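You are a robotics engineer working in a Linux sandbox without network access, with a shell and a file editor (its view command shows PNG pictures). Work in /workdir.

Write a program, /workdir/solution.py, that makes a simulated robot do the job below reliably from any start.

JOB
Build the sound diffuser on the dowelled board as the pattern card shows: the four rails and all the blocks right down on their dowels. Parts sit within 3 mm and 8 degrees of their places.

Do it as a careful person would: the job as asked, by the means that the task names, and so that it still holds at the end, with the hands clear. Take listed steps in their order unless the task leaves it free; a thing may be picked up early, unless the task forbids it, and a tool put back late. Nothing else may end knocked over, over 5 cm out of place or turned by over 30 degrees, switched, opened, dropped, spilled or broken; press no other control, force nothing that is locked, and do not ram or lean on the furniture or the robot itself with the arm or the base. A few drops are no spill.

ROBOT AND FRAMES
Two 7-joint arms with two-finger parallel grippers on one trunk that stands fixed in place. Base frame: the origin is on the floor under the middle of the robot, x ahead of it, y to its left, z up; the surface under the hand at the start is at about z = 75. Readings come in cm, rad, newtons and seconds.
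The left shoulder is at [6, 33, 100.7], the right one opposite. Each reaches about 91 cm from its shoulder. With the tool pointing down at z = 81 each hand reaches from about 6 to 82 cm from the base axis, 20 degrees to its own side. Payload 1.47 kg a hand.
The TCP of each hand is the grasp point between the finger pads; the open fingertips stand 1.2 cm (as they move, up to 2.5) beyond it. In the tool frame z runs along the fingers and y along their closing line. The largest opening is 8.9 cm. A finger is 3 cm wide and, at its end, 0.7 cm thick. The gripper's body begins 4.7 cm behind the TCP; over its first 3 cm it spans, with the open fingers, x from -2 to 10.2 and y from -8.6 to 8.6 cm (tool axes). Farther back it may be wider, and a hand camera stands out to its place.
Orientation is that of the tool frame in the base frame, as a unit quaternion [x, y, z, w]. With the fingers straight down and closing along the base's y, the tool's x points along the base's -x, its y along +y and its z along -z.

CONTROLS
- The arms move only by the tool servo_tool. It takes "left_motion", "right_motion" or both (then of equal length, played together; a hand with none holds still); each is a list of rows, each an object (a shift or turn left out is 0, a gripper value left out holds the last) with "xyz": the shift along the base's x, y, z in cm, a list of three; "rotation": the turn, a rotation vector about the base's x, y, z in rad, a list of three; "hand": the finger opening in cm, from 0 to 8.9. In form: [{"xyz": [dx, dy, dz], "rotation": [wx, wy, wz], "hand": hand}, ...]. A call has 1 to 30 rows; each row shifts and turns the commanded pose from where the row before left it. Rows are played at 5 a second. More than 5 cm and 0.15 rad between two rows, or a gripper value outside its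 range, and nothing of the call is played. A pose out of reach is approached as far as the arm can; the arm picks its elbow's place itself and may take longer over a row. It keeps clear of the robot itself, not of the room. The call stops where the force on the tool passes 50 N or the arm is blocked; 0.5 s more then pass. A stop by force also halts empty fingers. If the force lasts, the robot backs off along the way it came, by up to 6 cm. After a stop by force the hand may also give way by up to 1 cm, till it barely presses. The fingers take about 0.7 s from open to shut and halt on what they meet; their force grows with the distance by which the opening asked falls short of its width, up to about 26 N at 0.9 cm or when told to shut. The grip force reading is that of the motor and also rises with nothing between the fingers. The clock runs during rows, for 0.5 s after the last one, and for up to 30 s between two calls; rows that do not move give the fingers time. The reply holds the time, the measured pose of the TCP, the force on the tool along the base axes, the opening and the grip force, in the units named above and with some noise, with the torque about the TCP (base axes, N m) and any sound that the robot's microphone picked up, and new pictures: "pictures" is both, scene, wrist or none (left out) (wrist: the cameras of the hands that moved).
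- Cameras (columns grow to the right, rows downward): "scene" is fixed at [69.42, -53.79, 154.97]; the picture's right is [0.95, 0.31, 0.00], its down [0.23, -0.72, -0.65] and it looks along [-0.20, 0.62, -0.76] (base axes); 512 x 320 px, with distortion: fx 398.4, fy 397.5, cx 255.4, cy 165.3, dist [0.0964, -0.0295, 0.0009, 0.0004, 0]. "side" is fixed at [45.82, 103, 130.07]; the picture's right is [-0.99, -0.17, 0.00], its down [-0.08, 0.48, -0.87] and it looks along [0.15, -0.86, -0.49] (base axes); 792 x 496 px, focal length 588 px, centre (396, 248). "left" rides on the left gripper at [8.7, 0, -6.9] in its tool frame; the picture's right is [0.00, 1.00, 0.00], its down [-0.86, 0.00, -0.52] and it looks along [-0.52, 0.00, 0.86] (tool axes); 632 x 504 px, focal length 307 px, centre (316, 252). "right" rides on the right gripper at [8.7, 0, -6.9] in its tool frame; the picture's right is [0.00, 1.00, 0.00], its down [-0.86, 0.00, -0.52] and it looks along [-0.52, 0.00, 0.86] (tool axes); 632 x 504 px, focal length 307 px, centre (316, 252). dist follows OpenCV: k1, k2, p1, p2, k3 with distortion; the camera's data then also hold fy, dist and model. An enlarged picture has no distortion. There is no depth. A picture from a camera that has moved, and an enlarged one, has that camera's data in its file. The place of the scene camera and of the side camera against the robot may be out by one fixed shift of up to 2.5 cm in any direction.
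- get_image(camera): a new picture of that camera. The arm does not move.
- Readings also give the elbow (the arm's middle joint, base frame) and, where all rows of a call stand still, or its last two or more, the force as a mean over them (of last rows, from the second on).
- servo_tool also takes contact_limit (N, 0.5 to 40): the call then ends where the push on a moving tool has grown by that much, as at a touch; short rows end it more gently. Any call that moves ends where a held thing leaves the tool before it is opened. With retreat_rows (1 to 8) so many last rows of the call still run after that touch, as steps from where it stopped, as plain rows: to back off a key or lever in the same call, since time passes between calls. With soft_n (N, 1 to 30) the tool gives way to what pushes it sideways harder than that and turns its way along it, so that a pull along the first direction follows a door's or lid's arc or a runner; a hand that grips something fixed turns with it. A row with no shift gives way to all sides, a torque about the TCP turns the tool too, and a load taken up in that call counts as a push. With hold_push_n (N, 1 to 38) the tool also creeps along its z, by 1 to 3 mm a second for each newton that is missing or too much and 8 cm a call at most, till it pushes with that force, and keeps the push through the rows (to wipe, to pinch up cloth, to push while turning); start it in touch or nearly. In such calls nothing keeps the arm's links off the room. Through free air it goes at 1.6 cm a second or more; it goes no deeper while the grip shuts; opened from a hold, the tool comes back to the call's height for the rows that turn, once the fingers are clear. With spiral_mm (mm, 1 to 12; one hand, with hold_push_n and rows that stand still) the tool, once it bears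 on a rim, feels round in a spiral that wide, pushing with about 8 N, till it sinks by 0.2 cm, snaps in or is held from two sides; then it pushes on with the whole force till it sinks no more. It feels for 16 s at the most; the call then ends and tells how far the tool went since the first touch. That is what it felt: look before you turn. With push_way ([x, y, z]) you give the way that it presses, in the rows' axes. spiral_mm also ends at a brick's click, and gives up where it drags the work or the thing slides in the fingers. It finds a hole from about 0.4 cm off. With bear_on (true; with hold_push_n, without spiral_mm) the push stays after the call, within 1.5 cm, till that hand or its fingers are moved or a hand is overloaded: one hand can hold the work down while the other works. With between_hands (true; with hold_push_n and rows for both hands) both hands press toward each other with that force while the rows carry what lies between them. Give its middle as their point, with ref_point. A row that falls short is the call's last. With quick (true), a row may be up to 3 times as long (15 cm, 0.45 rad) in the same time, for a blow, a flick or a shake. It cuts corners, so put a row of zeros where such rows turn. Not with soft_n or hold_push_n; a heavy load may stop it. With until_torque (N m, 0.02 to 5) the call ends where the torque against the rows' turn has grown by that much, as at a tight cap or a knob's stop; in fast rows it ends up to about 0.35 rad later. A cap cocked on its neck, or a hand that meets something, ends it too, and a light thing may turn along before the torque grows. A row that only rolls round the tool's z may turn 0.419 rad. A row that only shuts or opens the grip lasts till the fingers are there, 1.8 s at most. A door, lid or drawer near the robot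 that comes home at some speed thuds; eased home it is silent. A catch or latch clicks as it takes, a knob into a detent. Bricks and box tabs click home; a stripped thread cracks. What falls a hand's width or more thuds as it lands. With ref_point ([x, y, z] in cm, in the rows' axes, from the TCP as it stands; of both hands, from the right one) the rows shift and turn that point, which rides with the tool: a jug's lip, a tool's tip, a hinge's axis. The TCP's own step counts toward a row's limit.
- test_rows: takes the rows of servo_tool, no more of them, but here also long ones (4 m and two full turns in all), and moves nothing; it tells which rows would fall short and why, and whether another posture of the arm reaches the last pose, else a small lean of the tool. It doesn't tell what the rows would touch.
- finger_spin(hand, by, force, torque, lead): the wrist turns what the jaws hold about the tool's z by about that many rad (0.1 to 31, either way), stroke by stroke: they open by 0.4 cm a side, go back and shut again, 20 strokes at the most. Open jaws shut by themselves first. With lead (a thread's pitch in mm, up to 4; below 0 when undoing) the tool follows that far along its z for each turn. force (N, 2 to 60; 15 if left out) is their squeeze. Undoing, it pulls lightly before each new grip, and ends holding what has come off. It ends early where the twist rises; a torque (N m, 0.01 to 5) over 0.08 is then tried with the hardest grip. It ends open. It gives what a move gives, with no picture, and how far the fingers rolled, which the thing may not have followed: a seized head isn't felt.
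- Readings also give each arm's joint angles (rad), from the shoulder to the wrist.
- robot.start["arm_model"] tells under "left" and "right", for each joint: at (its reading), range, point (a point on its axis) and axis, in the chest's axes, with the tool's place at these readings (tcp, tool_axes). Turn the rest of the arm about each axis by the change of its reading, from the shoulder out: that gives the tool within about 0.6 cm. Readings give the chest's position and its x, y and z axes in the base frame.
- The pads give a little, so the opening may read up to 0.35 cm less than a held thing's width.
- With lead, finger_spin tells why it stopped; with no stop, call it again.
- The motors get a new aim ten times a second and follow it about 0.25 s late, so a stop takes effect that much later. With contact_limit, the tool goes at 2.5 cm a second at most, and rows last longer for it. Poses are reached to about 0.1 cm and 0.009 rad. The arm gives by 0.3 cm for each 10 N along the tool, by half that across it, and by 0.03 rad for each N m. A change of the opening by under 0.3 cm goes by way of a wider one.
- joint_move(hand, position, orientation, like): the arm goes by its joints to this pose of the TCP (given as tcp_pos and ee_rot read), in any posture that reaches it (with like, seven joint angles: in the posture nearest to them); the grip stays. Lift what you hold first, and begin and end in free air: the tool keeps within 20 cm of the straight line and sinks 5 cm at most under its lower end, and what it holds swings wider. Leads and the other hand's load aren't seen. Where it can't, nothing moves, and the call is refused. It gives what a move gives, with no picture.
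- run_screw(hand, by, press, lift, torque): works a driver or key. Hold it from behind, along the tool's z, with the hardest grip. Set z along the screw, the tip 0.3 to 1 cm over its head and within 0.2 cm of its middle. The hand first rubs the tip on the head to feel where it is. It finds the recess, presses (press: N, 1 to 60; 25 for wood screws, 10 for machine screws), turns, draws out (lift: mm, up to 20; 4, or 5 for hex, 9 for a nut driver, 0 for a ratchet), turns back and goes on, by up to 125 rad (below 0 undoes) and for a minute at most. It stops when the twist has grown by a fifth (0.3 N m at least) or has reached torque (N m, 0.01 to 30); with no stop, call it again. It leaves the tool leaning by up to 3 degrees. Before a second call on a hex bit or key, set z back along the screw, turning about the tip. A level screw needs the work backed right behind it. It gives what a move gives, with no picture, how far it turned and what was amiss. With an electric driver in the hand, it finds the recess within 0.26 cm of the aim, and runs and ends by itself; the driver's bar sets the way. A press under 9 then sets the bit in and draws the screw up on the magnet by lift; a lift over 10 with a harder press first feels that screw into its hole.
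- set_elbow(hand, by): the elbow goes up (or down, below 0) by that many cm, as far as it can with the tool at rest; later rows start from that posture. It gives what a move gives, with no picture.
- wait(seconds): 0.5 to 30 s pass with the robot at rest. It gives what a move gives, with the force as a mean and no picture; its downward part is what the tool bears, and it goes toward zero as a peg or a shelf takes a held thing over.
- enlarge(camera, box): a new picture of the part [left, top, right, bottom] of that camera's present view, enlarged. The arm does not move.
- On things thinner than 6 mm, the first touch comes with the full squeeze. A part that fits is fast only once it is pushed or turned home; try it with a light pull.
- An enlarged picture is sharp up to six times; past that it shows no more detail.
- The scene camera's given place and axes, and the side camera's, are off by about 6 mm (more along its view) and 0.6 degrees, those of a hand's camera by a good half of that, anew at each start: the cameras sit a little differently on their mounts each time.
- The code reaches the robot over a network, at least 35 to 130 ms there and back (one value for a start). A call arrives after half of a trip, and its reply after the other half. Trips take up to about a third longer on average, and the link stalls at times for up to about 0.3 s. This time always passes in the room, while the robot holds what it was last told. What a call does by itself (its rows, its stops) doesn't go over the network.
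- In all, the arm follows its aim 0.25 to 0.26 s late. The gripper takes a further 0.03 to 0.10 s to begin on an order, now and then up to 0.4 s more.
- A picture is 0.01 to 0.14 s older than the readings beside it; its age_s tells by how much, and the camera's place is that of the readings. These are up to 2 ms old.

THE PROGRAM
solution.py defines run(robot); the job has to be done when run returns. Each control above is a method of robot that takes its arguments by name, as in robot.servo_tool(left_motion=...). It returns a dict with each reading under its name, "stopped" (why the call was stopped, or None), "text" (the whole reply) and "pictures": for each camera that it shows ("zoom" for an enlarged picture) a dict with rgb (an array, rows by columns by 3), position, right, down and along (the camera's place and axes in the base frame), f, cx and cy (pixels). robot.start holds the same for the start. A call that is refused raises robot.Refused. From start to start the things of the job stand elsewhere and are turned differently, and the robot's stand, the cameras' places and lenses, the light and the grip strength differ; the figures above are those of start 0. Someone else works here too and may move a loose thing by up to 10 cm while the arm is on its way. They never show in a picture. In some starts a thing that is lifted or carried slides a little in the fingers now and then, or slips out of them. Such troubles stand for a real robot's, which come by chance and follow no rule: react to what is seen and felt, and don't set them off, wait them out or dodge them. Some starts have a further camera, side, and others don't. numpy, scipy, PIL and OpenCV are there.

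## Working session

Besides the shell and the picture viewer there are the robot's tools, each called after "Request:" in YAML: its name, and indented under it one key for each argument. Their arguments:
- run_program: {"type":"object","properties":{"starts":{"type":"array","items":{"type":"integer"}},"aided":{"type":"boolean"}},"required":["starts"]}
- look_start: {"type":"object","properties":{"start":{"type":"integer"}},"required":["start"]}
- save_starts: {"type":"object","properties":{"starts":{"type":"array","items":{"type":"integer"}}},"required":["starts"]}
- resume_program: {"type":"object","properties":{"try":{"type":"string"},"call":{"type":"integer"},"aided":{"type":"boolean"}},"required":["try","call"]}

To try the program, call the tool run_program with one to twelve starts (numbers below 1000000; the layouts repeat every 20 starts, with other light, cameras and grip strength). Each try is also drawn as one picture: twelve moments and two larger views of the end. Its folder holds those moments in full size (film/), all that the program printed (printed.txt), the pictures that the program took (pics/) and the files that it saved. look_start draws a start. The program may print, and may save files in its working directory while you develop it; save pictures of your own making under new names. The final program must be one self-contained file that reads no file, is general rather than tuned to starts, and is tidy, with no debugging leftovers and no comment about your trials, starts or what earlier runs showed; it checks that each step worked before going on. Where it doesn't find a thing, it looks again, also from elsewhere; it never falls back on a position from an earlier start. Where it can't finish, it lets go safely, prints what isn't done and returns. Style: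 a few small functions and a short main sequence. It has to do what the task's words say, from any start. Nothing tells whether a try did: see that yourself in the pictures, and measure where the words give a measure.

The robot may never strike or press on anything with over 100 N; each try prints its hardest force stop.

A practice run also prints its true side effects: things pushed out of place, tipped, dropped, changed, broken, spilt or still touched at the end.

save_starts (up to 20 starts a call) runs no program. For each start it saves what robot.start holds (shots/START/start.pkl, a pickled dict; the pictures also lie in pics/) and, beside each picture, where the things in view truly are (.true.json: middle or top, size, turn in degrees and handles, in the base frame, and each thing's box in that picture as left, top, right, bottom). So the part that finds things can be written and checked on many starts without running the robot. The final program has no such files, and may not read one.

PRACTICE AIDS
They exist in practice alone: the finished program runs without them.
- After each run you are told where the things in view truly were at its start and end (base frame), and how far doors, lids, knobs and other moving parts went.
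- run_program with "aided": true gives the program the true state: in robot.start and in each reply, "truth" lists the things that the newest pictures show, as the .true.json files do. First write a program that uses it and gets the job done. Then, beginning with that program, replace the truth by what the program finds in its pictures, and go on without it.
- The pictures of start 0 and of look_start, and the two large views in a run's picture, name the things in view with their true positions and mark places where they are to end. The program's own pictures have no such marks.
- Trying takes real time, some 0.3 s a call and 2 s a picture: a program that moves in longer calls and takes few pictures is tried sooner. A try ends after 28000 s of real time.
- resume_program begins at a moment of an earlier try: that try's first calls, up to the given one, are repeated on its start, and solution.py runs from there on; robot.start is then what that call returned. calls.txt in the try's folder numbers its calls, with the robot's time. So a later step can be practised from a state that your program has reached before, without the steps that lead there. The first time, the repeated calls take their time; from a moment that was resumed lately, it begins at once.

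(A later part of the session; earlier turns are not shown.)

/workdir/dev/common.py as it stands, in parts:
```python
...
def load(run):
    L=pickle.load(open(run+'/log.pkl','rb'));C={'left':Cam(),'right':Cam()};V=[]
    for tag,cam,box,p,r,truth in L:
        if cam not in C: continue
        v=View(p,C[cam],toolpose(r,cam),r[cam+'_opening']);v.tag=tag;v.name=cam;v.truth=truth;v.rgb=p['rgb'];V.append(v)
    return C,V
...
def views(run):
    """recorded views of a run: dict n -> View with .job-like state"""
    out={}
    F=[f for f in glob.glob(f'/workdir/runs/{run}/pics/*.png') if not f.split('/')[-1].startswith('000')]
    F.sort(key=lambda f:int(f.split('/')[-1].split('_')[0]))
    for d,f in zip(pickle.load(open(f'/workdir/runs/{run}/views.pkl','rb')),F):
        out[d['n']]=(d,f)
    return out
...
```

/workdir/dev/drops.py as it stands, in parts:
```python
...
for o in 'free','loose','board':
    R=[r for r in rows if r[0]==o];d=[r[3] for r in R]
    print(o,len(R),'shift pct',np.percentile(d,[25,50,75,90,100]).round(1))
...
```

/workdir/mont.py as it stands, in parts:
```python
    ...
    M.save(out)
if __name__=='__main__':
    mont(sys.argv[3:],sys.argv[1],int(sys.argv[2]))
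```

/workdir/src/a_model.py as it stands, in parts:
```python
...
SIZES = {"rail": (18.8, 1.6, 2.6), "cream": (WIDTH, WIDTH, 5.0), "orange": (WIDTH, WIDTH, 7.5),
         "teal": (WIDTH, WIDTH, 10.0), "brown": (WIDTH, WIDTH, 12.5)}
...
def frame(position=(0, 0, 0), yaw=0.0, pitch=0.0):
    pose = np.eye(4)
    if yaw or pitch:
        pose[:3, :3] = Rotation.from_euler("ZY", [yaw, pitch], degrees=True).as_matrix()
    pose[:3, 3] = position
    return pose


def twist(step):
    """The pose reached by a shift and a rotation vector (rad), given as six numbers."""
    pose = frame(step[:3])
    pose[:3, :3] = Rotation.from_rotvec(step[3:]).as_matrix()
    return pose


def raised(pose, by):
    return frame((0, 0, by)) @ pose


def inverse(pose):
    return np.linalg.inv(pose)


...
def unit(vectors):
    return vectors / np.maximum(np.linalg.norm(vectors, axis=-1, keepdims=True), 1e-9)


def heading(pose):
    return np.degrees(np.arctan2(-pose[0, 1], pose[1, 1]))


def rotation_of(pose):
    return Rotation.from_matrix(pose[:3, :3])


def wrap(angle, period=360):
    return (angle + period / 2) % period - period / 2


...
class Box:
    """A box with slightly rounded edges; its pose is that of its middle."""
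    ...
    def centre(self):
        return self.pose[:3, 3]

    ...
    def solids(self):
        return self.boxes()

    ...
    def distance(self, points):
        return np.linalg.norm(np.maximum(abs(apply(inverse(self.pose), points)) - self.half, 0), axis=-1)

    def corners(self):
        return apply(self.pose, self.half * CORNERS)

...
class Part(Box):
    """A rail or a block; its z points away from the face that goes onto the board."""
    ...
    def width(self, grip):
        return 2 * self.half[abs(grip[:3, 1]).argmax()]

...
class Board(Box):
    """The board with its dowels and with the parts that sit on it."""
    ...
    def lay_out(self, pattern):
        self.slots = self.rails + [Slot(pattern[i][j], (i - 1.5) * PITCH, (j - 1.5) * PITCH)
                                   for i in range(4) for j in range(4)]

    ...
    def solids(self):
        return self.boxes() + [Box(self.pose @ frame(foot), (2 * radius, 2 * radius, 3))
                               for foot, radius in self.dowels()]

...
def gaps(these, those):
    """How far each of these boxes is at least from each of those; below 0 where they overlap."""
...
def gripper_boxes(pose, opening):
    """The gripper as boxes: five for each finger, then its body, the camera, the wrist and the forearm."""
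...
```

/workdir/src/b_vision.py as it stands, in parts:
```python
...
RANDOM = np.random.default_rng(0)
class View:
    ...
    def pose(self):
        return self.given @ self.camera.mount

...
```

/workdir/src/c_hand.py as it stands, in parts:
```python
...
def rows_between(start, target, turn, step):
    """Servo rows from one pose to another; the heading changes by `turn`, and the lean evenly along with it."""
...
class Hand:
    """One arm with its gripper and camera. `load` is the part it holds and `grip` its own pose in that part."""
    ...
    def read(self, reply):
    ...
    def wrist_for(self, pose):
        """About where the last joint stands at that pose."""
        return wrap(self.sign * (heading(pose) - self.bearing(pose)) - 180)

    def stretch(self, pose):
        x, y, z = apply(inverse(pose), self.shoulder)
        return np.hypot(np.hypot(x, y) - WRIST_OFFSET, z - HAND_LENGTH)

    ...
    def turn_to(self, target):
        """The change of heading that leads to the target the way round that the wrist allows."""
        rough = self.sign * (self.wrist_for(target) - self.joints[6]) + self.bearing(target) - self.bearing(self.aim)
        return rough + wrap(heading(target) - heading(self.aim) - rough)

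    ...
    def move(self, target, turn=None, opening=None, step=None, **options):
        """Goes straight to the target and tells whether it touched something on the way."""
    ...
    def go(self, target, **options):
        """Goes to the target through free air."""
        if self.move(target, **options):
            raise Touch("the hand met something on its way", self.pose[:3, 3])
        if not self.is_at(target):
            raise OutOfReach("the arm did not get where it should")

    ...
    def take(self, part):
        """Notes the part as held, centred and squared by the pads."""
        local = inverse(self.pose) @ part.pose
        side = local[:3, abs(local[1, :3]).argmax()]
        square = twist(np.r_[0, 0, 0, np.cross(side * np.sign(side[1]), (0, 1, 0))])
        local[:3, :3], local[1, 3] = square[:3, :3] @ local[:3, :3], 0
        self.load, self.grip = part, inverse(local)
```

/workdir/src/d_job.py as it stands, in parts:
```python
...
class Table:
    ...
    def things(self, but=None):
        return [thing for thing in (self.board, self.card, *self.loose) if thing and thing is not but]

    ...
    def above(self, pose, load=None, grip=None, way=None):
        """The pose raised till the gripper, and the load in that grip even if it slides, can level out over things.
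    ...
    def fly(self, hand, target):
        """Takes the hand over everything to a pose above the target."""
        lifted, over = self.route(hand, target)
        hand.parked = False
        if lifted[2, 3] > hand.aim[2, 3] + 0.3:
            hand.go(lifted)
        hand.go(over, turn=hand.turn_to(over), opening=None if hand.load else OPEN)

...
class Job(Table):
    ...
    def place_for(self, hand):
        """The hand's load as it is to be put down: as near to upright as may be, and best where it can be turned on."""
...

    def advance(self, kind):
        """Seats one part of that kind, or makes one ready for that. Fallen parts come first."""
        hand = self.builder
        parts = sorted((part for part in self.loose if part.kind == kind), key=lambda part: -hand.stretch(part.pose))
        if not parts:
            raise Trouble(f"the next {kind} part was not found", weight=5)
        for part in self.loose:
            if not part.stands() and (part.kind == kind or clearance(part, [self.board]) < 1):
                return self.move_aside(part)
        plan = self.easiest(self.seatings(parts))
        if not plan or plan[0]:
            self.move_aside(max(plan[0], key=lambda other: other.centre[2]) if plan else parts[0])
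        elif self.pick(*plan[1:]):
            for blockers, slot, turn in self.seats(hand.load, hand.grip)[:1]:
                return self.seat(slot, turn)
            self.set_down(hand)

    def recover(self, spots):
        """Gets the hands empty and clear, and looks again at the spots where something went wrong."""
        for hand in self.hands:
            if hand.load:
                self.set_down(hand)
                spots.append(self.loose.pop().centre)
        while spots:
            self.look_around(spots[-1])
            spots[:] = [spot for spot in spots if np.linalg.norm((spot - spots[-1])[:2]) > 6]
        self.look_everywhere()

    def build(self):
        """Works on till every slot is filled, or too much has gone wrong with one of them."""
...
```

```bash
cd /workdir && cat dev/common.py; python3 dev/drops.py; python3 - <<'E'
import json,glob
for f in sorted(glob.glob('/workdir/shots/3/pics/*.true.json'))[:2]:
    print(f); print(json.dumps(json.load(open(f)))[:2500])
E
grep -n "" runs/030_start123/calls.txt | sed -n 105,130p | cut -c1-220
```

```text
import sys,pickle,glob,time,json
import numpy as np,cv2
np.set_printoptions(suppress=True,linewidth=200,precision=3)
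for f in sorted(glob.glob('/workdir/src/*.py')): exec(compile(open(f).read(),f,'exec'))
class Cam:
    def __init__(s): s.mount=np.eye(4);s.tint=np.zeros(3)
def toolpose(r,h):
    T=frame(r[h+'_tcp_pos']);T[:3,:3]=Rotation.from_quat(r[h+'_ee_rot']).as_matrix();return T@np.diag([-1,1,-1,1])
def load(run):
    L=pickle.load(open(run+'/log.pkl','rb'));C={'left':Cam(),'right':Cam()};V=[]
    for tag,cam,box,p,r,truth in L:
        if cam not in C: continue
        v=View(p,C[cam],toolpose(r,cam),r[cam+'_opening']);v.tag=tag;v.name=cam;v.truth=truth;v.rgb=p['rgb'];V.append(v)
    return C,V
def truth_of(s):
    T={}
    for f in glob.glob(f'/workdir/shots/{s%20}/pics/*.true.json'):
        for t in json.load(open(f))['things']: T[(t['name'],tuple(t['centre']))]=t
    return list(T.values())
def draw(v,bodies,others=(),scale=1,gamma=.7):
    im=(255*(np.clip(v.image,0,255)/255)**gamma).astype('u1')
    if scale!=1: im=cv2.resize(im,None,fx=scale,fy=scale,interpolation=cv2.INTER_CUBIC)
    for b in bodies:
        P,T=b.contour(v)
        s=v.sees(P,[x for o in {b,*others,*bodies} for x in o.boxes()])
        for q in v.project(P[s]): cv2.circle(im,tuple(np.round(((q+.5)*scale-.5)*16).astype(int)),12,(0,255,0),-1,cv2.LINE_AA,4)
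    return im
def save(ims,cols,name='pics/a.png'):
    ims=list(ims)
    while len(ims)%cols: ims.append(ims[0]*0)
    cv2.imwrite('/workdir/'+name,np.vstack([np.hstack(ims[i:i+cols]) for i in range(0,len(ims),cols)])[...,::-1])
def mstr(M): return f"{M[:3,3].round(3)} {np.degrees(Rotation.from_matrix(M[:3,:3]).as_rotvec()).round(2)}"
def views(run):
    """recorded views of a run: dict n -> View with .job-like state"""
    out={}
    F=[f for f in glob.glob(f'/workdir/runs/{run}/pics/*.png') if not f.split('/')[-1].startswith('000')]
    F.sort(key=lambda f:int(f.split('/')[-1].split('_')[0]))
    for d,f in zip(pickle.load(open(f'/workdir/runs/{run}/views.pkl','rb')),F):
        out[d['n']]=(d,f)
    return out
def getview(rec):
    d,f=rec
    g=d['given'];c=Cam();c.mount=d['mount']
    rgb=cv2.imread(f)[...,::-1]
    v=View(dict(position=g[:3,3],right=g[:3,0],down=g[:3,1],along=g[:3,2],f=306.9,cx=316,cy=252,rgb=rgb),c,d['pose'],d['opening'])
    v.d=d;v.rgb=rgb;v.board=None;v.hand=d['pose']
    if d['board']:
        v.board=Board(d['board'][0]);k=[x[0] for x in d['board'][1][4:]];v.board.lay_out([k[i:i+4] for i in range(0,16,4)])
        for s,x in zip(v.board.slots,d['board'][1]): s.filled=x[1]
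    v.loose=[Part(*x) for x in d['loose']]
    v.load=d['load'] and Part(d['load'][0],d['pose']@inverse(d['load'][1]))
    v.things=[x for x in [v.board,*v.loose,v.load] if x]
    return v
free 26 shift pct [ 0.5  1.5  7.5  9.1 11.6]
    b4:0 t5:0 b6:5 b6:0 b7:2 b7:0 t8:0 t8:11 o8:1 b9:1 c9:1 t10:0 o10:2 t10:0 o11:5 o11:7 o11:1 b11:7 o12:9 b12:12 t13:9 b14:9 b14:0 t15:8 t16:8 b18:0
/workdir/shots/3/pics/000_left.true.json
{"time_s": 0.0, "things": [{"name": "dowelled board", "centre": [54.9, 24.7, 76.7], "size": [20.6, 20.6, 3.5], "yaw": -88.0, "tilt": 0, "foot_top_z": [75.0, 78.5], "box": [305, 205, 454, 325]}, {"name": "edge rail", "centre": [56.9, 42.4, 76.3], "size": [18.8, 1.6, 2.6], "yaw": 5.0, "tilt": 0, "foot_top_z": [75.0, 77.6], "box": [466, 225, 506, 317]}, {"name": "edge rail", "centre": [56.8, 37.8, 76.3], "size": [18.8, 1.6, 2.6], "yaw": 0.0, "tilt": 0, "foot_top_z": [75.0, 77.6], "box": [435, 224, 479, 329]}, {"name": "edge rail", "centre": [62.9, 9.2, 76.3], "size": [18.8, 1.6, 2.6], "yaw": 3.0, "tilt": 0, "foot_top_z": [75.0, 77.6], "box": [265, 258, 289, 352]}, {"name": "edge rail", "centre": [59.4, 3.9, 76.3], "size": [18.8, 1.6, 2.6], "yaw": 3.0, "tilt": 0, "foot_top_z": [75.0, 77.6], "box": [227, 238, 259, 339]}, {"name": "short diffuser block", "centre": [41.2, 55.8, 77.5], "size": [4.1, 4.1, 5.0], "yaw": -71.0, "tilt": 0, "foot_top_z": [75.0, 80.0], "box": [591, 166, 632, 216]}, {"name": "short diffuser block", "centre": [41.8, 45.3, 77.5], "size": [4.1, 4.1, 5.0], "yaw": -64.0, "tilt": 0, "foot_top_z": [75.0, 80.0], "box": [517, 169, 573, 221]}, {"name": "short diffuser block", "centre": [42.5, 0.0, 77.5], "size": [4.1, 4.1, 5.0], "yaw": -65.0, "tilt": 0, "foot_top_z": [75.0, 80.0], "box": [170, 172, 225, 223]}, {"name": "short diffuser block", "centre":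 [43.5, -13.4, 77.5], "size": [4.1, 4.1, 5.0], "yaw": -78.0, "tilt": 0, "foot_top_z": [75.0, 80.0], "box": [65, 180, 131, 228]}, {"name": "middle diffuser block", "centre": [50.2, 58.2, 78.8], "size": [4.1, 4.1, 7.5], "yaw": -59.0, "tilt": 0, "foot_top_z": [75.0, 82.5], "box": [579, 225, 632, 285]}, {"name": "middle diffuser block", "centre": [39.7, 36.9, 78.8], "size": [4.1, 4.1, 7.5], "yaw": -87.0, "tilt": 0, "foot_top_z": [75.0, 82.5], "box": [456, 157, 526, 209]}, {"name": "middle diffuser block", "centre": [53.8, -3.2, 78.8], "size": [4.1, 4.1, 7.5], "yaw": -95.0, "tilt": 0, "foot_top_z": [75.0, 82.5], "box": [163, 247, 212, 300]}, {"name": "middle diffuser block", "centre": [51.5, -12.5, 78.8], "size": [4.1, 4.1, 7.5], "yaw": -62.0, "tilt": 0, "foot_top_z": [75.0, 82.5], "box": [84, 231, 153, 290]}, {"name": "long diffuser block", "centre": [58.4, 56.0, 80.0], "size": [4.1, 4.1, 10.0], "yaw": -82.0, "tilt": 0, "foot_top_z": [75.0, 85.0], "box": [543, 273, 627, 339]}, {"name": "long diffuser block", "centre": [64.5, 49.5, 80.0], "size": [4.1, 4.1, 10.0], "yaw": -79.0, "tilt": 0, "foot_top_z": [75
/workdir/shots/3/pics/000_right.true.json
{"time_s": 0.0, "things": [{"name": "dowelled board", "centre": [54.9, 24.7, 76.7], "size": [20.6, 20.6, 3.5], "yaw": -88.0, "tilt": 0, "foot_top_z": [75.0, 78.5], "box": [536, 179, 632, 318]}, {"name": "edge rail", "centre": [56.9, 42.4, 76.3], "size": [18.8, 1.6, 2.6], "yaw": 5.0, "tilt": 0, "foot_top_z": [75.0, 77.6]}, {"name": "edge rail", "centre": [56.8, 37.8, 76.3], "size": [18.8, 1.6, 2.6], "yaw": 0.0, "tilt": 0, "foot_top_z": [75.0, 77.6]}, {"name": "edge rail", "centre": [62.9, 9.2, 76.3], "size": [18.8, 1.6, 2.6], "yaw": 3.0, "tilt": 0, "foot_top_z": [75.0, 77.6], "box": [485, 240, 540, 350]}, {"name": "edge rail", "centre":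 [59.4, 3.9, 76.3], "size": [18.8, 1.6, 2.6], "yaw": 3.0, "tilt": 0, "foot_top_z": [75.0, 77.6], "box": [461, 217, 508, 327]}, {"name": "short diffuser block", "centre": [41.2, 55.8, 77.5], "size": [4.1, 4.1, 5.0], "yaw": -71.0, "tilt": 0, "foot_top_z": [75.0, 80.0]}, {"name": "short diffuser block", "centre": [41.8, 45.3, 77.5], "size": [4.1, 4.1, 5.0], "yaw": -64.0, "tilt": 0, "foot_top_z": [75.0, 80.0]}, {"name": "short diffuser block", "centre": [42.5, 0.0, 77.5], "size": [4.1, 4.1, 5.0], "yaw": -65.0, "tilt": 0, "foot_top_z": [75.0, 80.0], "box": [461, 134, 526, 195]}, {"name": "short diffuser block", "centre": [43.5, -13.4, 77.5], "size": [4.1, 4.1, 5.0], "yaw": -78.0, "tilt": 0, "foot_top_z": [75.0, 80.0], "box": [346, 146, 394, 201]}, {"name": "middle diffuser block", "centre": [50.2, 58.2, 78.8], "size": [4.1, 4.1, 7.5], "yaw": -59.0, "tilt": 0, "foot_top_z": [75.0, 82.5]}, {"name": "middle diffuser block", "centre": [39.7, 36.9, 78.8], "size": [4.1, 4.1, 7.5], "yaw": -87.0, "tilt": 0, "foot_top_z": [75.0, 82.5]}, {"name": "middle diffuser block", "centre": [53.8, -3.2, 78.8], "size": [4.1, 4.1, 7.5], "yaw": -95.0, "tilt": 0, "foot_top_z": [75.0, 82.5], "box": [417, 228, 479, 289]}, {"name": "middle diffuser block", "centre": [51.5, -12.5, 78.8], "size": [4.1, 4.1, 7.5], "yaw": -62.0, "tilt": 0, "foot_top_z": [75.0, 82.5], "box": [347, 208, 400, 277]}, {"name": "long diffuser block", "centre": [58.4, 56.0, 80.0], "size": [4.1, 4.1, 10.0], "yaw": -82.0, "tilt": 0, "foot_top_z": [75.0, 85.0]}, {"name": "long diffuser block", "centre": [64.5, 49.5, 80.0], "size": [4.1, 4.1, 10.0], "yaw": -79.0, "tilt": 0, "foot_top_z": [75.0, 85.0]}, {"name": "long diffuser block", "centre": [60.6, -3.9, 80.0], "size": [4.1, 4.1, 10.0], "yaw": -92.0, "tilt": 0, "foot_top_z": [75.0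, 85.0], "box": [405, 271, 463, 344]}]}
105:105 236.0 s servo_tool
106:106 236.1 s get_image
107:107 241.2 s servo_tool
108:108 243.8 s servo_tool
109:109 245.0 s servo_tool
110:110 247.7 s servo_tool
111:111 253.1 s servo_tool
112:112 253.2 s get_image
113:113 258.7 s servo_tool
114:114 258.8 s get_image
115:115 260.4 s servo_tool
116:116 261.8 s servo_tool
117:117 262.8 s servo_tool
118:118 263.8 s servo_tool
119:119 267.6 s servo_tool
120:120 269.2 s servo_tool
121:121 270.9 s servo_tool
122:122 270.9 s get_image
123:123 271.2 s test_rows
124:124 276.4 s servo_tool
125:125 276.5 s get_image
126:126 281.3 s servo_tool
127:127 283.9 s servo_tool
128:128 285.3 s servo_tool
129:129 287.9 s servo_tool
130:130 293.2 s servo_toolTraceback (most recent call last):
  File "/workdir/dev/drops.py", line 27, in <module>
    print(o,len(R),'shift pct',np.percentile(d,[25,50,75,90,100]).round(1))
                               ~~~~~~~~~~~~~^^^^^^^^^^^^^^^^^^^^^
    return _quantile_unchecked(
        a, q, axis, out, overwrite_input, method, keepdims, weights)
    return _ureduce(a,
                    func=_quantile_ureduce_func,
    ...<5 lines>...
                    overwrite_input=overwrite_input,
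                    method=method)
    r = func(a, **kwargs)
    result = _quantile(arr,
                       quantiles=q,
    ...<2 lines>...
                       out=out,
                       weights=wgt)
    slices_having_nans = np.isnan(arr[-1, ...])
                                  ~~~^^^^^^^^^
IndexError: index -1 is out of bounds for axis 0 with size 0
```

```bash
cd /workdir && cat > dev/layouts.py <<'E'
exec(open('/workdir/dev/common.py').read())
L={}
for f in sorted(glob.glob('/workdir/runs/*/views.pkl')):
    s=int(f.split('/')[-2].split('start')[1])
    try: V=pickle.load(open(f,'rb'))
    except Exception: continue
    for v in V:
        if len(v['loose'])==20 and v.get('card') is not None:
            L[s%20]=dict(start=s,board=v['board'],card=v['card'],loose=v['loose']);break
print(sorted(L))
pickle.dump(L,open('/workdir/dev/layouts.pkl','wb'))
for k in sorted(L):
    P=np.array([p[:3,3] for _,p in L[k]['loose']]);print(k,L[k]['start'],L[k]['board'][0][:2,3].round(1),P.min(0)[:2].round(1),P.max(0)[:2].round(1))
E
python3 dev/layouts.py; grep -n "class Card\|def read_card" -A28 src/b_vision.py | head -80
```

```text
[0, 1, 2, 3, 4, 5, 6, 7, 8, 9, 10, 11, 12, 13, 14, 15, 17, 18, 19]
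0 40 [55.7 18. ] [ 40.2 -22.6] [74.7 56.9]
1 41 [50.  22.7] [ 34.7 -13.6] [73.9 62.3]
2 42 [53.5  8.5] [ 40.  -36.2] [80.2 46. ]
3 63 [54.8 24.7] [ 39.6 -13.4] [79.1 58.3]
4 24 [50.1 17.3] [ 35.5 -19.8] [71.6 58.4]
5 105 [55.  23.9] [ 40.5 -21.4] [75.6 61.8]
6 46 [41.  17.6] [ 24.5 -29.5] [62.9 63.4]
7 27 [45.  11.4] [ 29.5 -23.3] [67.8 51.5]
8 68 [49.4 19.5] [ 34.9 -21.7] [71.9 58.3]
9 89 [47.8 18.8] [ 35.5 -25.3] [74.6 55.1]
10 50 [48.6 29.4] [ 34.4 -11.4] [73.7 63.4]
11 31 [51.4 13.1] [ 37.8 -25.3] [73.3 55.5]
12 72 [45.4 29. ] [30.9 -6.9] [67.5 65.1]
13 113 [52.1  9.3] [ 35.  -29.2] [68.1 45.3]
14 94 [44.6 18.8] [ 30.8 -19.7] [66.7 55.1]
15 55 [53.7 22.3] [ 39.9 -17.2] [78.2 57.7]
17 37 [48.8 29.5] [ 36.2 -12. ] [65.9 68.6]
18 78 [41.8 13.8] [ 23.9 -24.7] [64.1 50.5]
19 59 [44.3 13.1] [ 32.5 -25.5] [65.3 57. ]
428:def read_card(view, board):
429-    """The card's pattern (rows away from the robot, columns to the left) and its stand; None where it is unclear."""
430-    shades, pose = card_cells(view, board)
431-    colours = np.repeat(COLOURS, 4)
432-    gaps = shades[:, None] - shades.mean(0) - [SHADES[colour] for colour in colours]
433-    gaps = np.linalg.norm(gaps - gaps.mean((0, 1)), axis=-1)
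434-    cells, chosen = linear_sum_assignment(gaps ** 2)
435-    if (gaps[cells, chosen] > np.minimum(gaps.min(1), 0.22)).any():
436-        return None
437-    return colours[chosen].reshape(4, 4).tolist(), Box(pose @ frame((1, 0, -4)), (21, 19, 9))
```

```bash
cd /workdir && cat > dev/kin.py <<'E'
exec(open('/workdir/dev/common.py').read())
L=pickle.load(open('/workdir/dev/layouts.pkl','rb'))
class FakeRobot:
    start=pickle.load(open('/workdir/shots/0/start.pkl','rb'))
    class Refused(Exception): pass
def make(cls,k):
    j=cls(FakeRobot());d=L[k]
    j.board=Board(d['board'][0]);kk=[x[0] for x in d['board'][1][4:]];j.board.lay_out([kk[i:i+4] for i in range(0,16,4)])
    j.card=Box(d['card'],(21,19,9));j.loose=[Part(*x) for x in d['loose']]
    j.builder,j.helper=sorted(j.hands,key=lambda h:h.stretch(j.board.pose))
    j.room=Delaunay([c[:2] for t in (j.board,*j.loose) for c in t.corners()])
    j.edge=min(p.centre[0] for p in j.loose)-5;j.samples=[];j.asides=0;j.lean=0;j.shallow=0
    for h in j.hands: h.job=j
    return j
def fake_move(self,target,turn=None,opening=None,step=None,**o):
    turn=wrap(heading(target)-heading(self.aim)) if turn is None else turn
    rows=rows_between(self.aim,target,turn,step or (2.0 if self.load else 4.0))
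    j=self.job
    if self.load:
        P=self.aim.copy()
        for r in rows:
            P[:3,3]+=r['xyz'];P[:3,:3]=Rotation.from_rotvec(r['rotation']).as_matrix()@P[:3,:3]
            c=(P@inverse(self.grip))[:3,3];q=np.r_[c[:2],76]
            h=c[2]-self.load.half[2]-75
            near=min([p.distance(q) for p in j.loose]+[99]);nb=j.board.distance(q)
            j.samples.append((self.load.kind,h,c[0]-j.edge,near,nb))
            me=Part(self.load.kind,P@inverse(self.grip))
            if not o: j.gap=min(getattr(j,'gap',9),gaps([me]+gripper_boxes(P,self.load.width(self.grip)),[b for t in j.things() for b in t.solids()]).min() if abs(np.array(r['xyz'][:2])).max()>.05 else 9)
    self.aim=self.pose=target.copy();self.joints[6]=self.wrist_for(target)
    if self.load: self.load.pose=self.pose@inverse(self.grip)
    return False
Hand.move=fake_move;Hand.can_follow=lambda *a:True;Hand.tangled=lambda s:False
class Sim(Job):
    def pick(s,part,hand,grip):
        hand.move(part.pose@grip);s.loose.remove(part);hand.take(part)
        s.shallow+=part.kind!='rail' and part.half[2]-grip[2,3]<0.5
        return True
    def set_down(s,hand):
        part,placed=hand.load,s.place_for(hand);s.asides+=1
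        s.fly(hand,placed.pose@hand.grip);hand.move(placed.pose@hand.grip,contact_limit=1)
        hand.load=None;part.was_set_down=True;s.loose.append(part)
    def seat(s,slot,turn):
        hand=s.builder;T=s.board.pose@slot.pose@turn@hand.grip
        s.fly(hand,T);hand.load=None;slot.filled=True
    def recover(s,spots): pass
def risk(S):
    r=0
    for kind,h,edge,near,nb in S:
        if kind=='rail' or h<1: continue
        scale=0.45*h if min(near,nb)>2.6 else 3+0.5*h
        r+=0.3*np.exp(-max(edge,0)*1.25/scale)
    return r
def evaluate(cls,name):
    R=[]
    for k in sorted(L):
        j=make(cls,k);j.build();S=[s for s in j.samples if s[0]!='rail']
        R.append((sum(not s.filled for s in j.board.slots),j.asides,j.shallow,len(S),np.mean([s[1] for s in S]),np.mean([s[3]<2.6 for s in S]),np.mean([s[4]<2.6 for s in S]),risk(S),100*risk(S)/len(S),j.gap))
    R=np.array(R);print(name,'left asides shallow rows h overloose overboard risk risk% gap',R.mean(0).round(3),'min gap',R[:,-1].min().round(2),flush=True);return R
E
cat > dev/kin1.py <<'E'
exec(open('/workdir/dev/kin.py').read())
import inspect,textwrap
src=open('/workdir/src/d_job.py').read()
adv=textwrap.dedent(src[src.index('    def advance'):src.index('    def recover')])
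def variant(key):
    ns={};exec(adv.replace('-hand.stretch(part.pose)',key),globals(),ns)
    return type('V',(Sim,),{'advance':ns['advance']})
t=time.time()
for key in '-hand.stretch(part.pose)','self.board.distance(part.centre)':
    R=evaluate(variant(key),key);print(R[:,7].round(1),time.time()-t)
E
python3 dev/kin1.py
```

```text
-hand.stretch(part.pose) left asides shallow rows h overloose overboard risk risk% gap [  0.      5.684   3.    559.579  11.414   0.058   0.315   9.553   1.712   3.158] min gap 2.57
[ 9.8  7.8 10.5  9.6 11.  11.7  8.4  8.2 11.7  8.4  8.8 10.2  9.1  8.6  9.5  8.  12.8  5.5 11.8] 69.54561305046082
self.board.distance(part.centre) left asides shallow rows h overloose overboard risk risk% gap [  0.      5.737   3.    562.947  11.323   0.032   0.327   8.916   1.59    3.098] min gap 2.23
[ 9.6  6.5 10.9 10.1 11.   9.5  8.2  7.9  9.8  8.1  8.8  8.4  7.8  7.8  9.7  7.2 12.2  4.9 11. ] 143.33926248550415
```

```bash
cd /workdir && cat > dev/kin2.py <<'E'
exec(open('/workdir/dev/kin.py').read())
import textwrap
src=open('/workdir/src/d_job.py').read()
adv=textwrap.dedent(src[src.index('    def advance'):src.index('    def recover')])
def variant(key,base=Sim):
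    ns={};exec(adv.replace('-hand.stretch(part.pose)',key),globals(),ns)
    return type('V',(base,),{'advance':ns['advance']})
def detail(cls):
    S=[]
    for k in sorted(L):
        j=make(cls,k);j.build();S+=j.samples
    for kind in SIZES:
        s=[x for x in S if x[0]==kind];off=[x for x in s if x[4]>2.6];on=[x for x in s if x[4]<=2.6]
        print(kind,len(s)//19,'off board',len(off)//19,'h',np.percentile([x[1] for x in off],[10,50,90]).round(1),'edge',np.percentile([x[2] for x in off],[10,50,90]).round(1),'risk off/on',round(risk(off)/19,2),round(risk(on)/19,2))
if __name__=='__main__': detail(variant('self.board.distance(part.centre)'))
E
python3 dev/kin2.py; grep -h "slipped out" runs/02[78]*/printed.txt runs/030*/printed.txt | sort | uniq -c;  grep -l "Not done" runs/*/printed.txt
```

```text
rail 92 off board 45 h [ 3.5 10.5 16.5] edge [18.5 21.4 24.9] risk off/on 0.0 0.0
cream 117 off board 78 h [ 3.8 11.5 14. ] edge [ 5.8 10.4 17.8] risk off/on 1.98 1.52
orange 128 off board 82 h [ 3.5 10.8 14. ] edge [10.5 16.3 21.4] risk off/on 0.92 1.34
teal 156 off board 105 h [ 3.  11.5 15.8] edge [16.4 23.  26.6] risk off/on 0.41 1.52
brown 160 off board 112 h [ 2.   7.9 18.3] edge [24.  27.8 38.2] risk off/on 0.16 1.07
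      9 the brown part slipped out of the fingers
      5 the cream part slipped out of the fingers
      9 the orange part slipped out of the fingers
      5 the rail part slipped out of the fingers
     21 the teal part slipped out of the fingers
runs/006_start0/printed.txt
runs/006_start13/printed.txt
runs/009_start0/printed.txt
runs/009_start13/printed.txt
runs/009_start2/printed.txt
runs/009_start3/printed.txt
runs/013_start0/printed.txt
runs/013_start1/printed.txt
runs/013_start13/printed.txt
runs/013_start4/printed.txt
runs/013_start7/printed.txt
runs/016_start0/printed.txt
runs/016_start1/printed.txt
runs/016_start13/printed.txt
runs/016_start7/printed.txt
runs/017_start1/printed.txt
runs/021_start43/printed.txt
runs/022_start63/printed.txt
runs/030_start123/printed.txt
```

```bash
cd /workdir && for r in 021_start43 022_start63; do echo == $r; cat runs/$r/printed.txt | uniq -c | cut -c1-150; grep -c INJECT runs/$r/log.txt; done; for r in runs/02[78]* runs/030*; do echo "$r: $(grep -v 'is built' $r/printed.txt | sort | uniq -c | tr -s ' ' | tr '\n' ';' | sed 's/ part slipped out of the fingers/-slip/g' | cut -c1-260)"; done
```

```text
== 021_start43
      1 the rail part slipped out of the fingers
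      1 the arm did not get where it should
      1 the rail part did not stay in its place
     12 the part is not seen in the fingers
      1 Not done, still to be seated: rail, cream, teal, cream, orange, teal, orange, brown, cream, brown, cream, orange, teal, orange, brown, teal, b
0
== 022_start63
      3 the rail part slipped out of the fingers
      7 no hand gets at the rail part
      1 Not done, still to be seated: rail, cream, teal, cream, orange, teal, orange, brown, cream, brown, cream, orange, teal, orange, brown, teal, b
3
runs/027_start100:  1 the brown part is not where it was; 1 the brown-slip; 1 the elbow would come too low; 2 the teal-slip;
runs/027_start101:  1 the orange part is not where it was;
runs/027_start102:  1 the brown-slip; 4 the orange-slip; 1 the rail-slip;
runs/027_start103:  1 the cream-slip; 2 the teal-slip;
runs/027_start104:  1 the fingers missed the part;
runs/027_start105:  2 the brown-slip; 1 the fingers missed the part; 1 the hand met something on its way; 1 the orange-slip; 4 the teal-slip;
runs/027_start106:  2 the elbow would come too low; 1 the orange-slip; 5 the teal-slip;
runs/027_start107:  1 the hand met something on its way;
runs/027_start108:  1 the brown-slip; 1 the cream-slip; 2 the teal-slip;
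runs/027_start109:  1 the orange-slip;
runs/028_start110:  1 the hand met something on its way; 1 the teal-slip;
runs/028_start111:  2 the arm did not get where it should;
runs/028_start112:  1 the fingers missed the part;
runs/028_start113:  1 the cream part does not go onto its dowels; 1 the cream-slip; 7 the hand met something on its way; 1 the teal-slip;
runs/028_start114:  1 the brown-slip; 1 the cream-slip; 1 the orange-slip; 1 the rail-slip;
runs/028_start115: 
runs/028_start116:  1 the fingers missed the part; 2 the rail-slip;
runs/028_start117:  1 the fingers missed the part;
runs/028_start118: 
runs/028_start119:  1 the arm did not get where it should; 1 the hand met something on its way;
runs/030_start120:  2 something is in the way of the fingers; 2 the brown-slip; 1 the orange-slip; 1 the teal-slip;
runs/030_start121: 
runs/030_start122:  1 the fingers missed the part; 2 the teal-slip;
runs/030_start123:  1 Not done, still to be seated: cream, teal, orange, teal, orange, brown, brown, orange, teal, orange, brown, teal, brown; 1 the cream-slip; 3 the next cream part was not found;
runs/030_start124:  1 the teal-slip;
runs/030_start125: 
runs/030_start126:  1 the brown part is not where it was;
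runs/030_start127:  1 the board is not where it was;
runs/030_start128: 
runs/030_start129:  1 the brown-slip; 1 the hand met something on its way; 1 the rail-slip;
```

```bash
cd /workdir && cat > dev/kin3.py <<'E'
__name__='x'
exec(open('/workdir/dev/kin2.py').read())
def between(start,target,turn,share):
    first,last=(rotation_of(frame(yaw=-heading(p))@p).as_rotvec() for p in (start,target))
    return frame(start[:3,3]+share*(target-start)[:3,3],heading(start)+share*turn)@twist(np.r_[0,0,0,first+share*(last-first)])
class Prof(Sim):
    LEG=4;BENDS=(0,)
    def way(s,hand,target,bend):
        turn=hand.turn_to(target);d=(target-hand.aim)[:3,3]*(1,1,0)
        n=int(np.linalg.norm(d)/s.LEG)+2;side=np.cross(unit(d),(0,0,1))
        P=[frame(side*bend*np.sin(np.pi*t))@between(hand.aim,target,turn,t) for t in np.linspace(0,1,n)]
        xy=np.array([p[:2,3] for p in P])
        Q=[s.above(p,hand.load,hand.grip,np.vstack([np.linspace(xy[max(i-1,0)],xy[i],3),np.linspace(xy[i],xy[min(i+1,n-1)],3)])) for i,p in enumerate(P)]
        z=np.array([q[2,3] for q in Q]);e=np.minimum(np.maximum.accumulate(z),np.maximum.accumulate(z[::-1])[::-1])
        return [raised(q,a-b) for q,a,b in zip(Q,e,z)]
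    def fly(s,hand,target):
        if not hand.load: return Sim.fly(s,hand,target)
        W=min((s.way(hand,target,b) for b in s.BENDS),key=lambda W:sum(q[2,3]-0.5*q[0,3] for q in W))
        for q in W: hand.go(q)
# exposure by path length so that short legs are not over-counted
def fake_move(self,target,turn=None,opening=None,step=None,**o):
    j=self.job
    if self.load:
        turn=wrap(heading(target)-heading(self.aim)) if turn is None else turn
        n=max(np.linalg.norm((target-self.aim)[:3,3])/2,abs(np.radians(turn))/.14)
        for t in np.arange(RANDOM.random(),n):
            P=between(self.aim,target,turn,t/n)
            c=(P@inverse(self.grip))[:3,3];q=np.r_[c[:2],76]
            j.samples.append((self.load.kind,c[2]-self.load.half[2]-75,c[0]-j.edge,min([p.distance(q) for p in j.loose]+[99]),j.board.distance(q)))
    j.gap=0
    self.aim=self.pose=target.copy();self.joints[6]=self.wrist_for(target)
    if self.load: self.load.pose=self.pose@inverse(self.grip)
    return False
Hand.move=fake_move
class Bent(Prof): BENDS=(0,4,-4,8,-8)
near='self.board.distance(part.centre)';far='-hand.stretch(part.pose)'
V={'far':variant(far),'near':variant(near),'far prof':variant(far,Prof),'near prof':variant(near,Prof),'near bent':variant(near,Bent)}
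for n in sys.argv[1:]: evaluate(V[n],n)
E
(OMP_NUM_THREADS=1 python3 dev/kin3.py far near "far prof" &  OMP_NUM_THREADS=1 python3 dev/kin3.py "near prof" "near bent"; wait)
```

```text
far left asides shallow rows h overloose overboard risk risk% gap [  0.      5.684   3.    531.263  11.347   0.06    0.307   8.974   1.694   0.   ] min gap 0.0
near prof left asides shallow rows h overloose overboard risk risk% gap [  0.      5.737   3.    502.158  10.07    0.037   0.345   6.999   1.4     0.   ] min gap 0.0
near left asides shallow rows h overloose overboard risk risk% gap [  0.      5.737   3.    535.474  11.246   0.033   0.32    8.377   1.57    0.   ] min gap 0.0
far prof left asides shallow rows h overloose overboard risk risk% gap [  0.      5.684   3.    499.895  10.267   0.064   0.333   7.622   1.529   0.   ] min gap 0.0
near bent left asides shallow rows h overloose overboard risk risk% gap [  0.      5.737   3.    528.105   9.683   0.043   0.306   4.453   0.844   0.   ] min gap 0.0
```

```bash
cd /workdir && sed -i "s/R=\[r for r in rows if r\[0\]==o\];d=\[r\[3\] for r in R\]/R=[r for r in rows if r[0]==o];d=[r[3] for r in R] or [0]/" dev/drops.py && python3 dev/drops.py; sed -n 126,150p runs/030_start123/calls.txt; python3 - <<'E'
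import cv2,numpy as np
ims=[cv2.resize(cv2.imread(f'/workdir/shots/{k}/pics/000_scene.png'),None,fx=1.25,fy=1.25) for k in (3,6,13,18)]
ims=[(255*(i/255.)**.6).astype('u1') for i in ims]
cv2.imwrite('/workdir/pics/edges_a.png',np.vstack([np.hstack(ims[:2]),np.hstack(ims[2:])]))
E
```

```text
free 26 shift pct [ 0.5  1.5  7.5  9.1 11.6]
    b4:0 t5:0 b6:5 b6:0 b7:2 b7:0 t8:0 t8:11 o8:1 b9:1 c9:1 t10:0 o10:2 t10:0 o11:5 o11:7 o11:1 b11:7 o12:9 b12:12 t13:9 b14:9 b14:0 t15:8 t16:8 b18:0
loose 0 shift pct [0. 0. 0. 0. 0.]
    
board 4 shift pct [4.2 6.2 8.1 8.2 8.2]
    o11:8 o11:8 t14:4 b19:4
126 281.3 s servo_tool
127 283.9 s servo_tool
128 285.3 s servo_tool
129 287.9 s servo_tool
130 293.2 s servo_tool
131 293.4 s get_image
132 298.0 s servo_tool
133 298.1 s get_image
134 300.0 s servo_tool
135 301.6 s servo_tool
136 302.6 s servo_tool
137 303.6 s servo_tool
138 307.4 s servo_tool
139 309.0 s servo_tool
140 310.5 s servo_tool
141 310.6 s get_image
142 310.8 s test_rows
143 313.4 s servo_tool
144 313.5 s get_image
145 318.1 s servo_tool
146 320.8 s servo_tool
147 322.0 s servo_tool
148 324.5 s servo_tool
149 329.3 s servo_tool
150 329.4 s get_image
```

View /workdir/pics/edges_a.png

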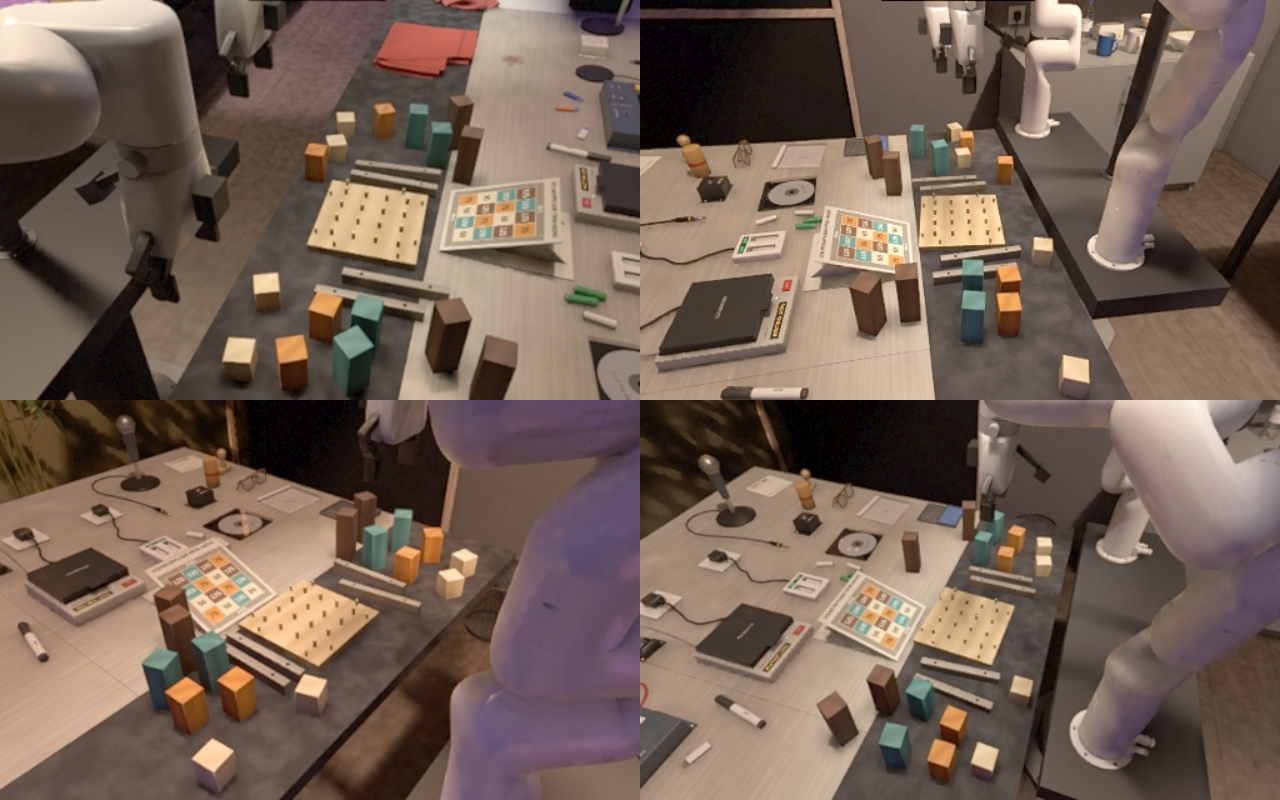

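```bash
cd /workdir && cat > dev/kin4.py <<'E'
import sys
A=sys.argv[1:];sys.argv=sys.argv[:1]
exec(open('/workdir/dev/kin3.py').read())
TH=np.linspace(-1.5,1.5,31)
def risk(S):
    r=0
    for kind,h,edge,near,nb in S:
        if kind=='rail' or h<1: continue
        on=min(near,nb)<2.6
        dmax=min(1.1*h,14)+3*on;p=.9 if on else .5
        r+=0.48*p*np.clip((dmax-edge/np.cos(TH))/(dmax/2),0,1).mean()
    return r
class Via(Sim):
    VIAS=[(0,0)];LEG=5.5;ALL=False
    def way(s,hand,target,share,inward):
        turn=hand.turn_to(target);a,b=hand.aim[:2,3],target[:2,3];v=a+share*(b-a)+(inward,0)
        l=np.cumsum([0,np.linalg.norm(v-a),np.linalg.norm(b-v)]);n=int(l[-1]/s.LEG)+2
        T=np.linspace(0,1,3*n+1);xy=np.array([np.interp(T*l[-1],l,c) for c in zip(a,v,b)]).T
        P=[between(hand.aim,target,turn,t) for t in T[::3]]
        for p,c in zip(P,xy[::3]): p[:2,3]=c
        Q=[s.above(p,hand.load,hand.grip,xy[max(3*i-3,0):3*i+4]) for i,p in enumerate(P)]
        z=np.array([q[2,3] for q in Q]);e=np.minimum(np.maximum.accumulate(z),np.maximum.accumulate(z[::-1])[::-1])
        return [raised(q,a-b) for q,a,b in zip(Q,e,z)]
    def cost(s,hand,W):
        C=np.array([(q@inverse(hand.grip))[:3,3] for q in W]);h=C[:,2]-hand.load.half[2]-75
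        return (h+10*np.maximum(h-(C[:,0]-s.room.min_bound[0]),0)).sum()
    def fly(s,hand,target):
        if not hand.load or (not s.ALL and s.board.distance(target[:3,3]*(1,1,0)+(0,0,76))>0): return Sim.fly(s,hand,target)
        W=min((s.way(hand,target,*v) for v in s.VIAS),key=lambda W:s.cost(hand,W))
        for q in W: hand.go(q)
def via(V,ALL=False,key=near): return variant(key,type('B',(Via,),dict(VIAS=V,ALL=ALL)))
V.update({'p':via([(0,0)]),'mid':via([(0,0),(.5,4),(.5,8)]),'q':via([(0,0),(.25,4),(.25,8)]),'many':via([(0,0)]+list(itertools.product((0,.25,.5),(4,8,12)))),
 'qall':via([(0,0),(.25,4),(.25,8)],True),'qfar':via([(0,0),(.25,4),(.25,8)],key=far)})
for n in A: evaluate(V[n],n)
E
(OMP_NUM_THREADS=1 timeout 560 python3 dev/kin4.py far near p mid qfar &  OMP_NUM_THREADS=1 timeout 560 python3 dev/kin4.py q qall many; wait)
```

```text
far left asides shallow rows h overloose overboard risk risk% gap [  0.      5.684   3.    531.263  11.347   0.06    0.307   6.466   1.235   0.   ] min gap 0.0
q left asides shallow rows h overloose overboard risk risk% gap [  0.      5.737   3.    508.842  10.1     0.043   0.325   1.715   0.338   0.   ] min gap 0.0
near left asides shallow rows h overloose overboard risk risk% gap [  0.      5.737   3.    535.474  11.246   0.033   0.32    5.072   0.96    0.   ] min gap 0.0
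p left asides shallow rows h overloose overboard risk risk% gap [  0.      5.737   3.    505.526  10.272   0.035   0.343   3.725   0.747   0.   ] min gap 0.0
qall left asides shallow rows h overloose overboard risk risk% gap [  0.      5.737   3.    507.632   9.934   0.043   0.328   1.638   0.324   0.   ] min gap 0.0
mid left asides shallow rows h overloose overboard risk risk% gap [  0.      5.737   3.    509.     10.143   0.035   0.337   1.618   0.319   0.   ] min gap 0.0
qfar left asides shallow rows h overloose overboard risk risk% gap [  0.      5.684   3.    508.421  10.257   0.069   0.316   1.843   0.362   0.   ] min gap 0.0
many left asides shallow rows h overloose overboard risk risk% gap [  0.      5.737   3.    513.789   9.984   0.041   0.321   1.312   0.254   0.   ] min gap 0.0
```

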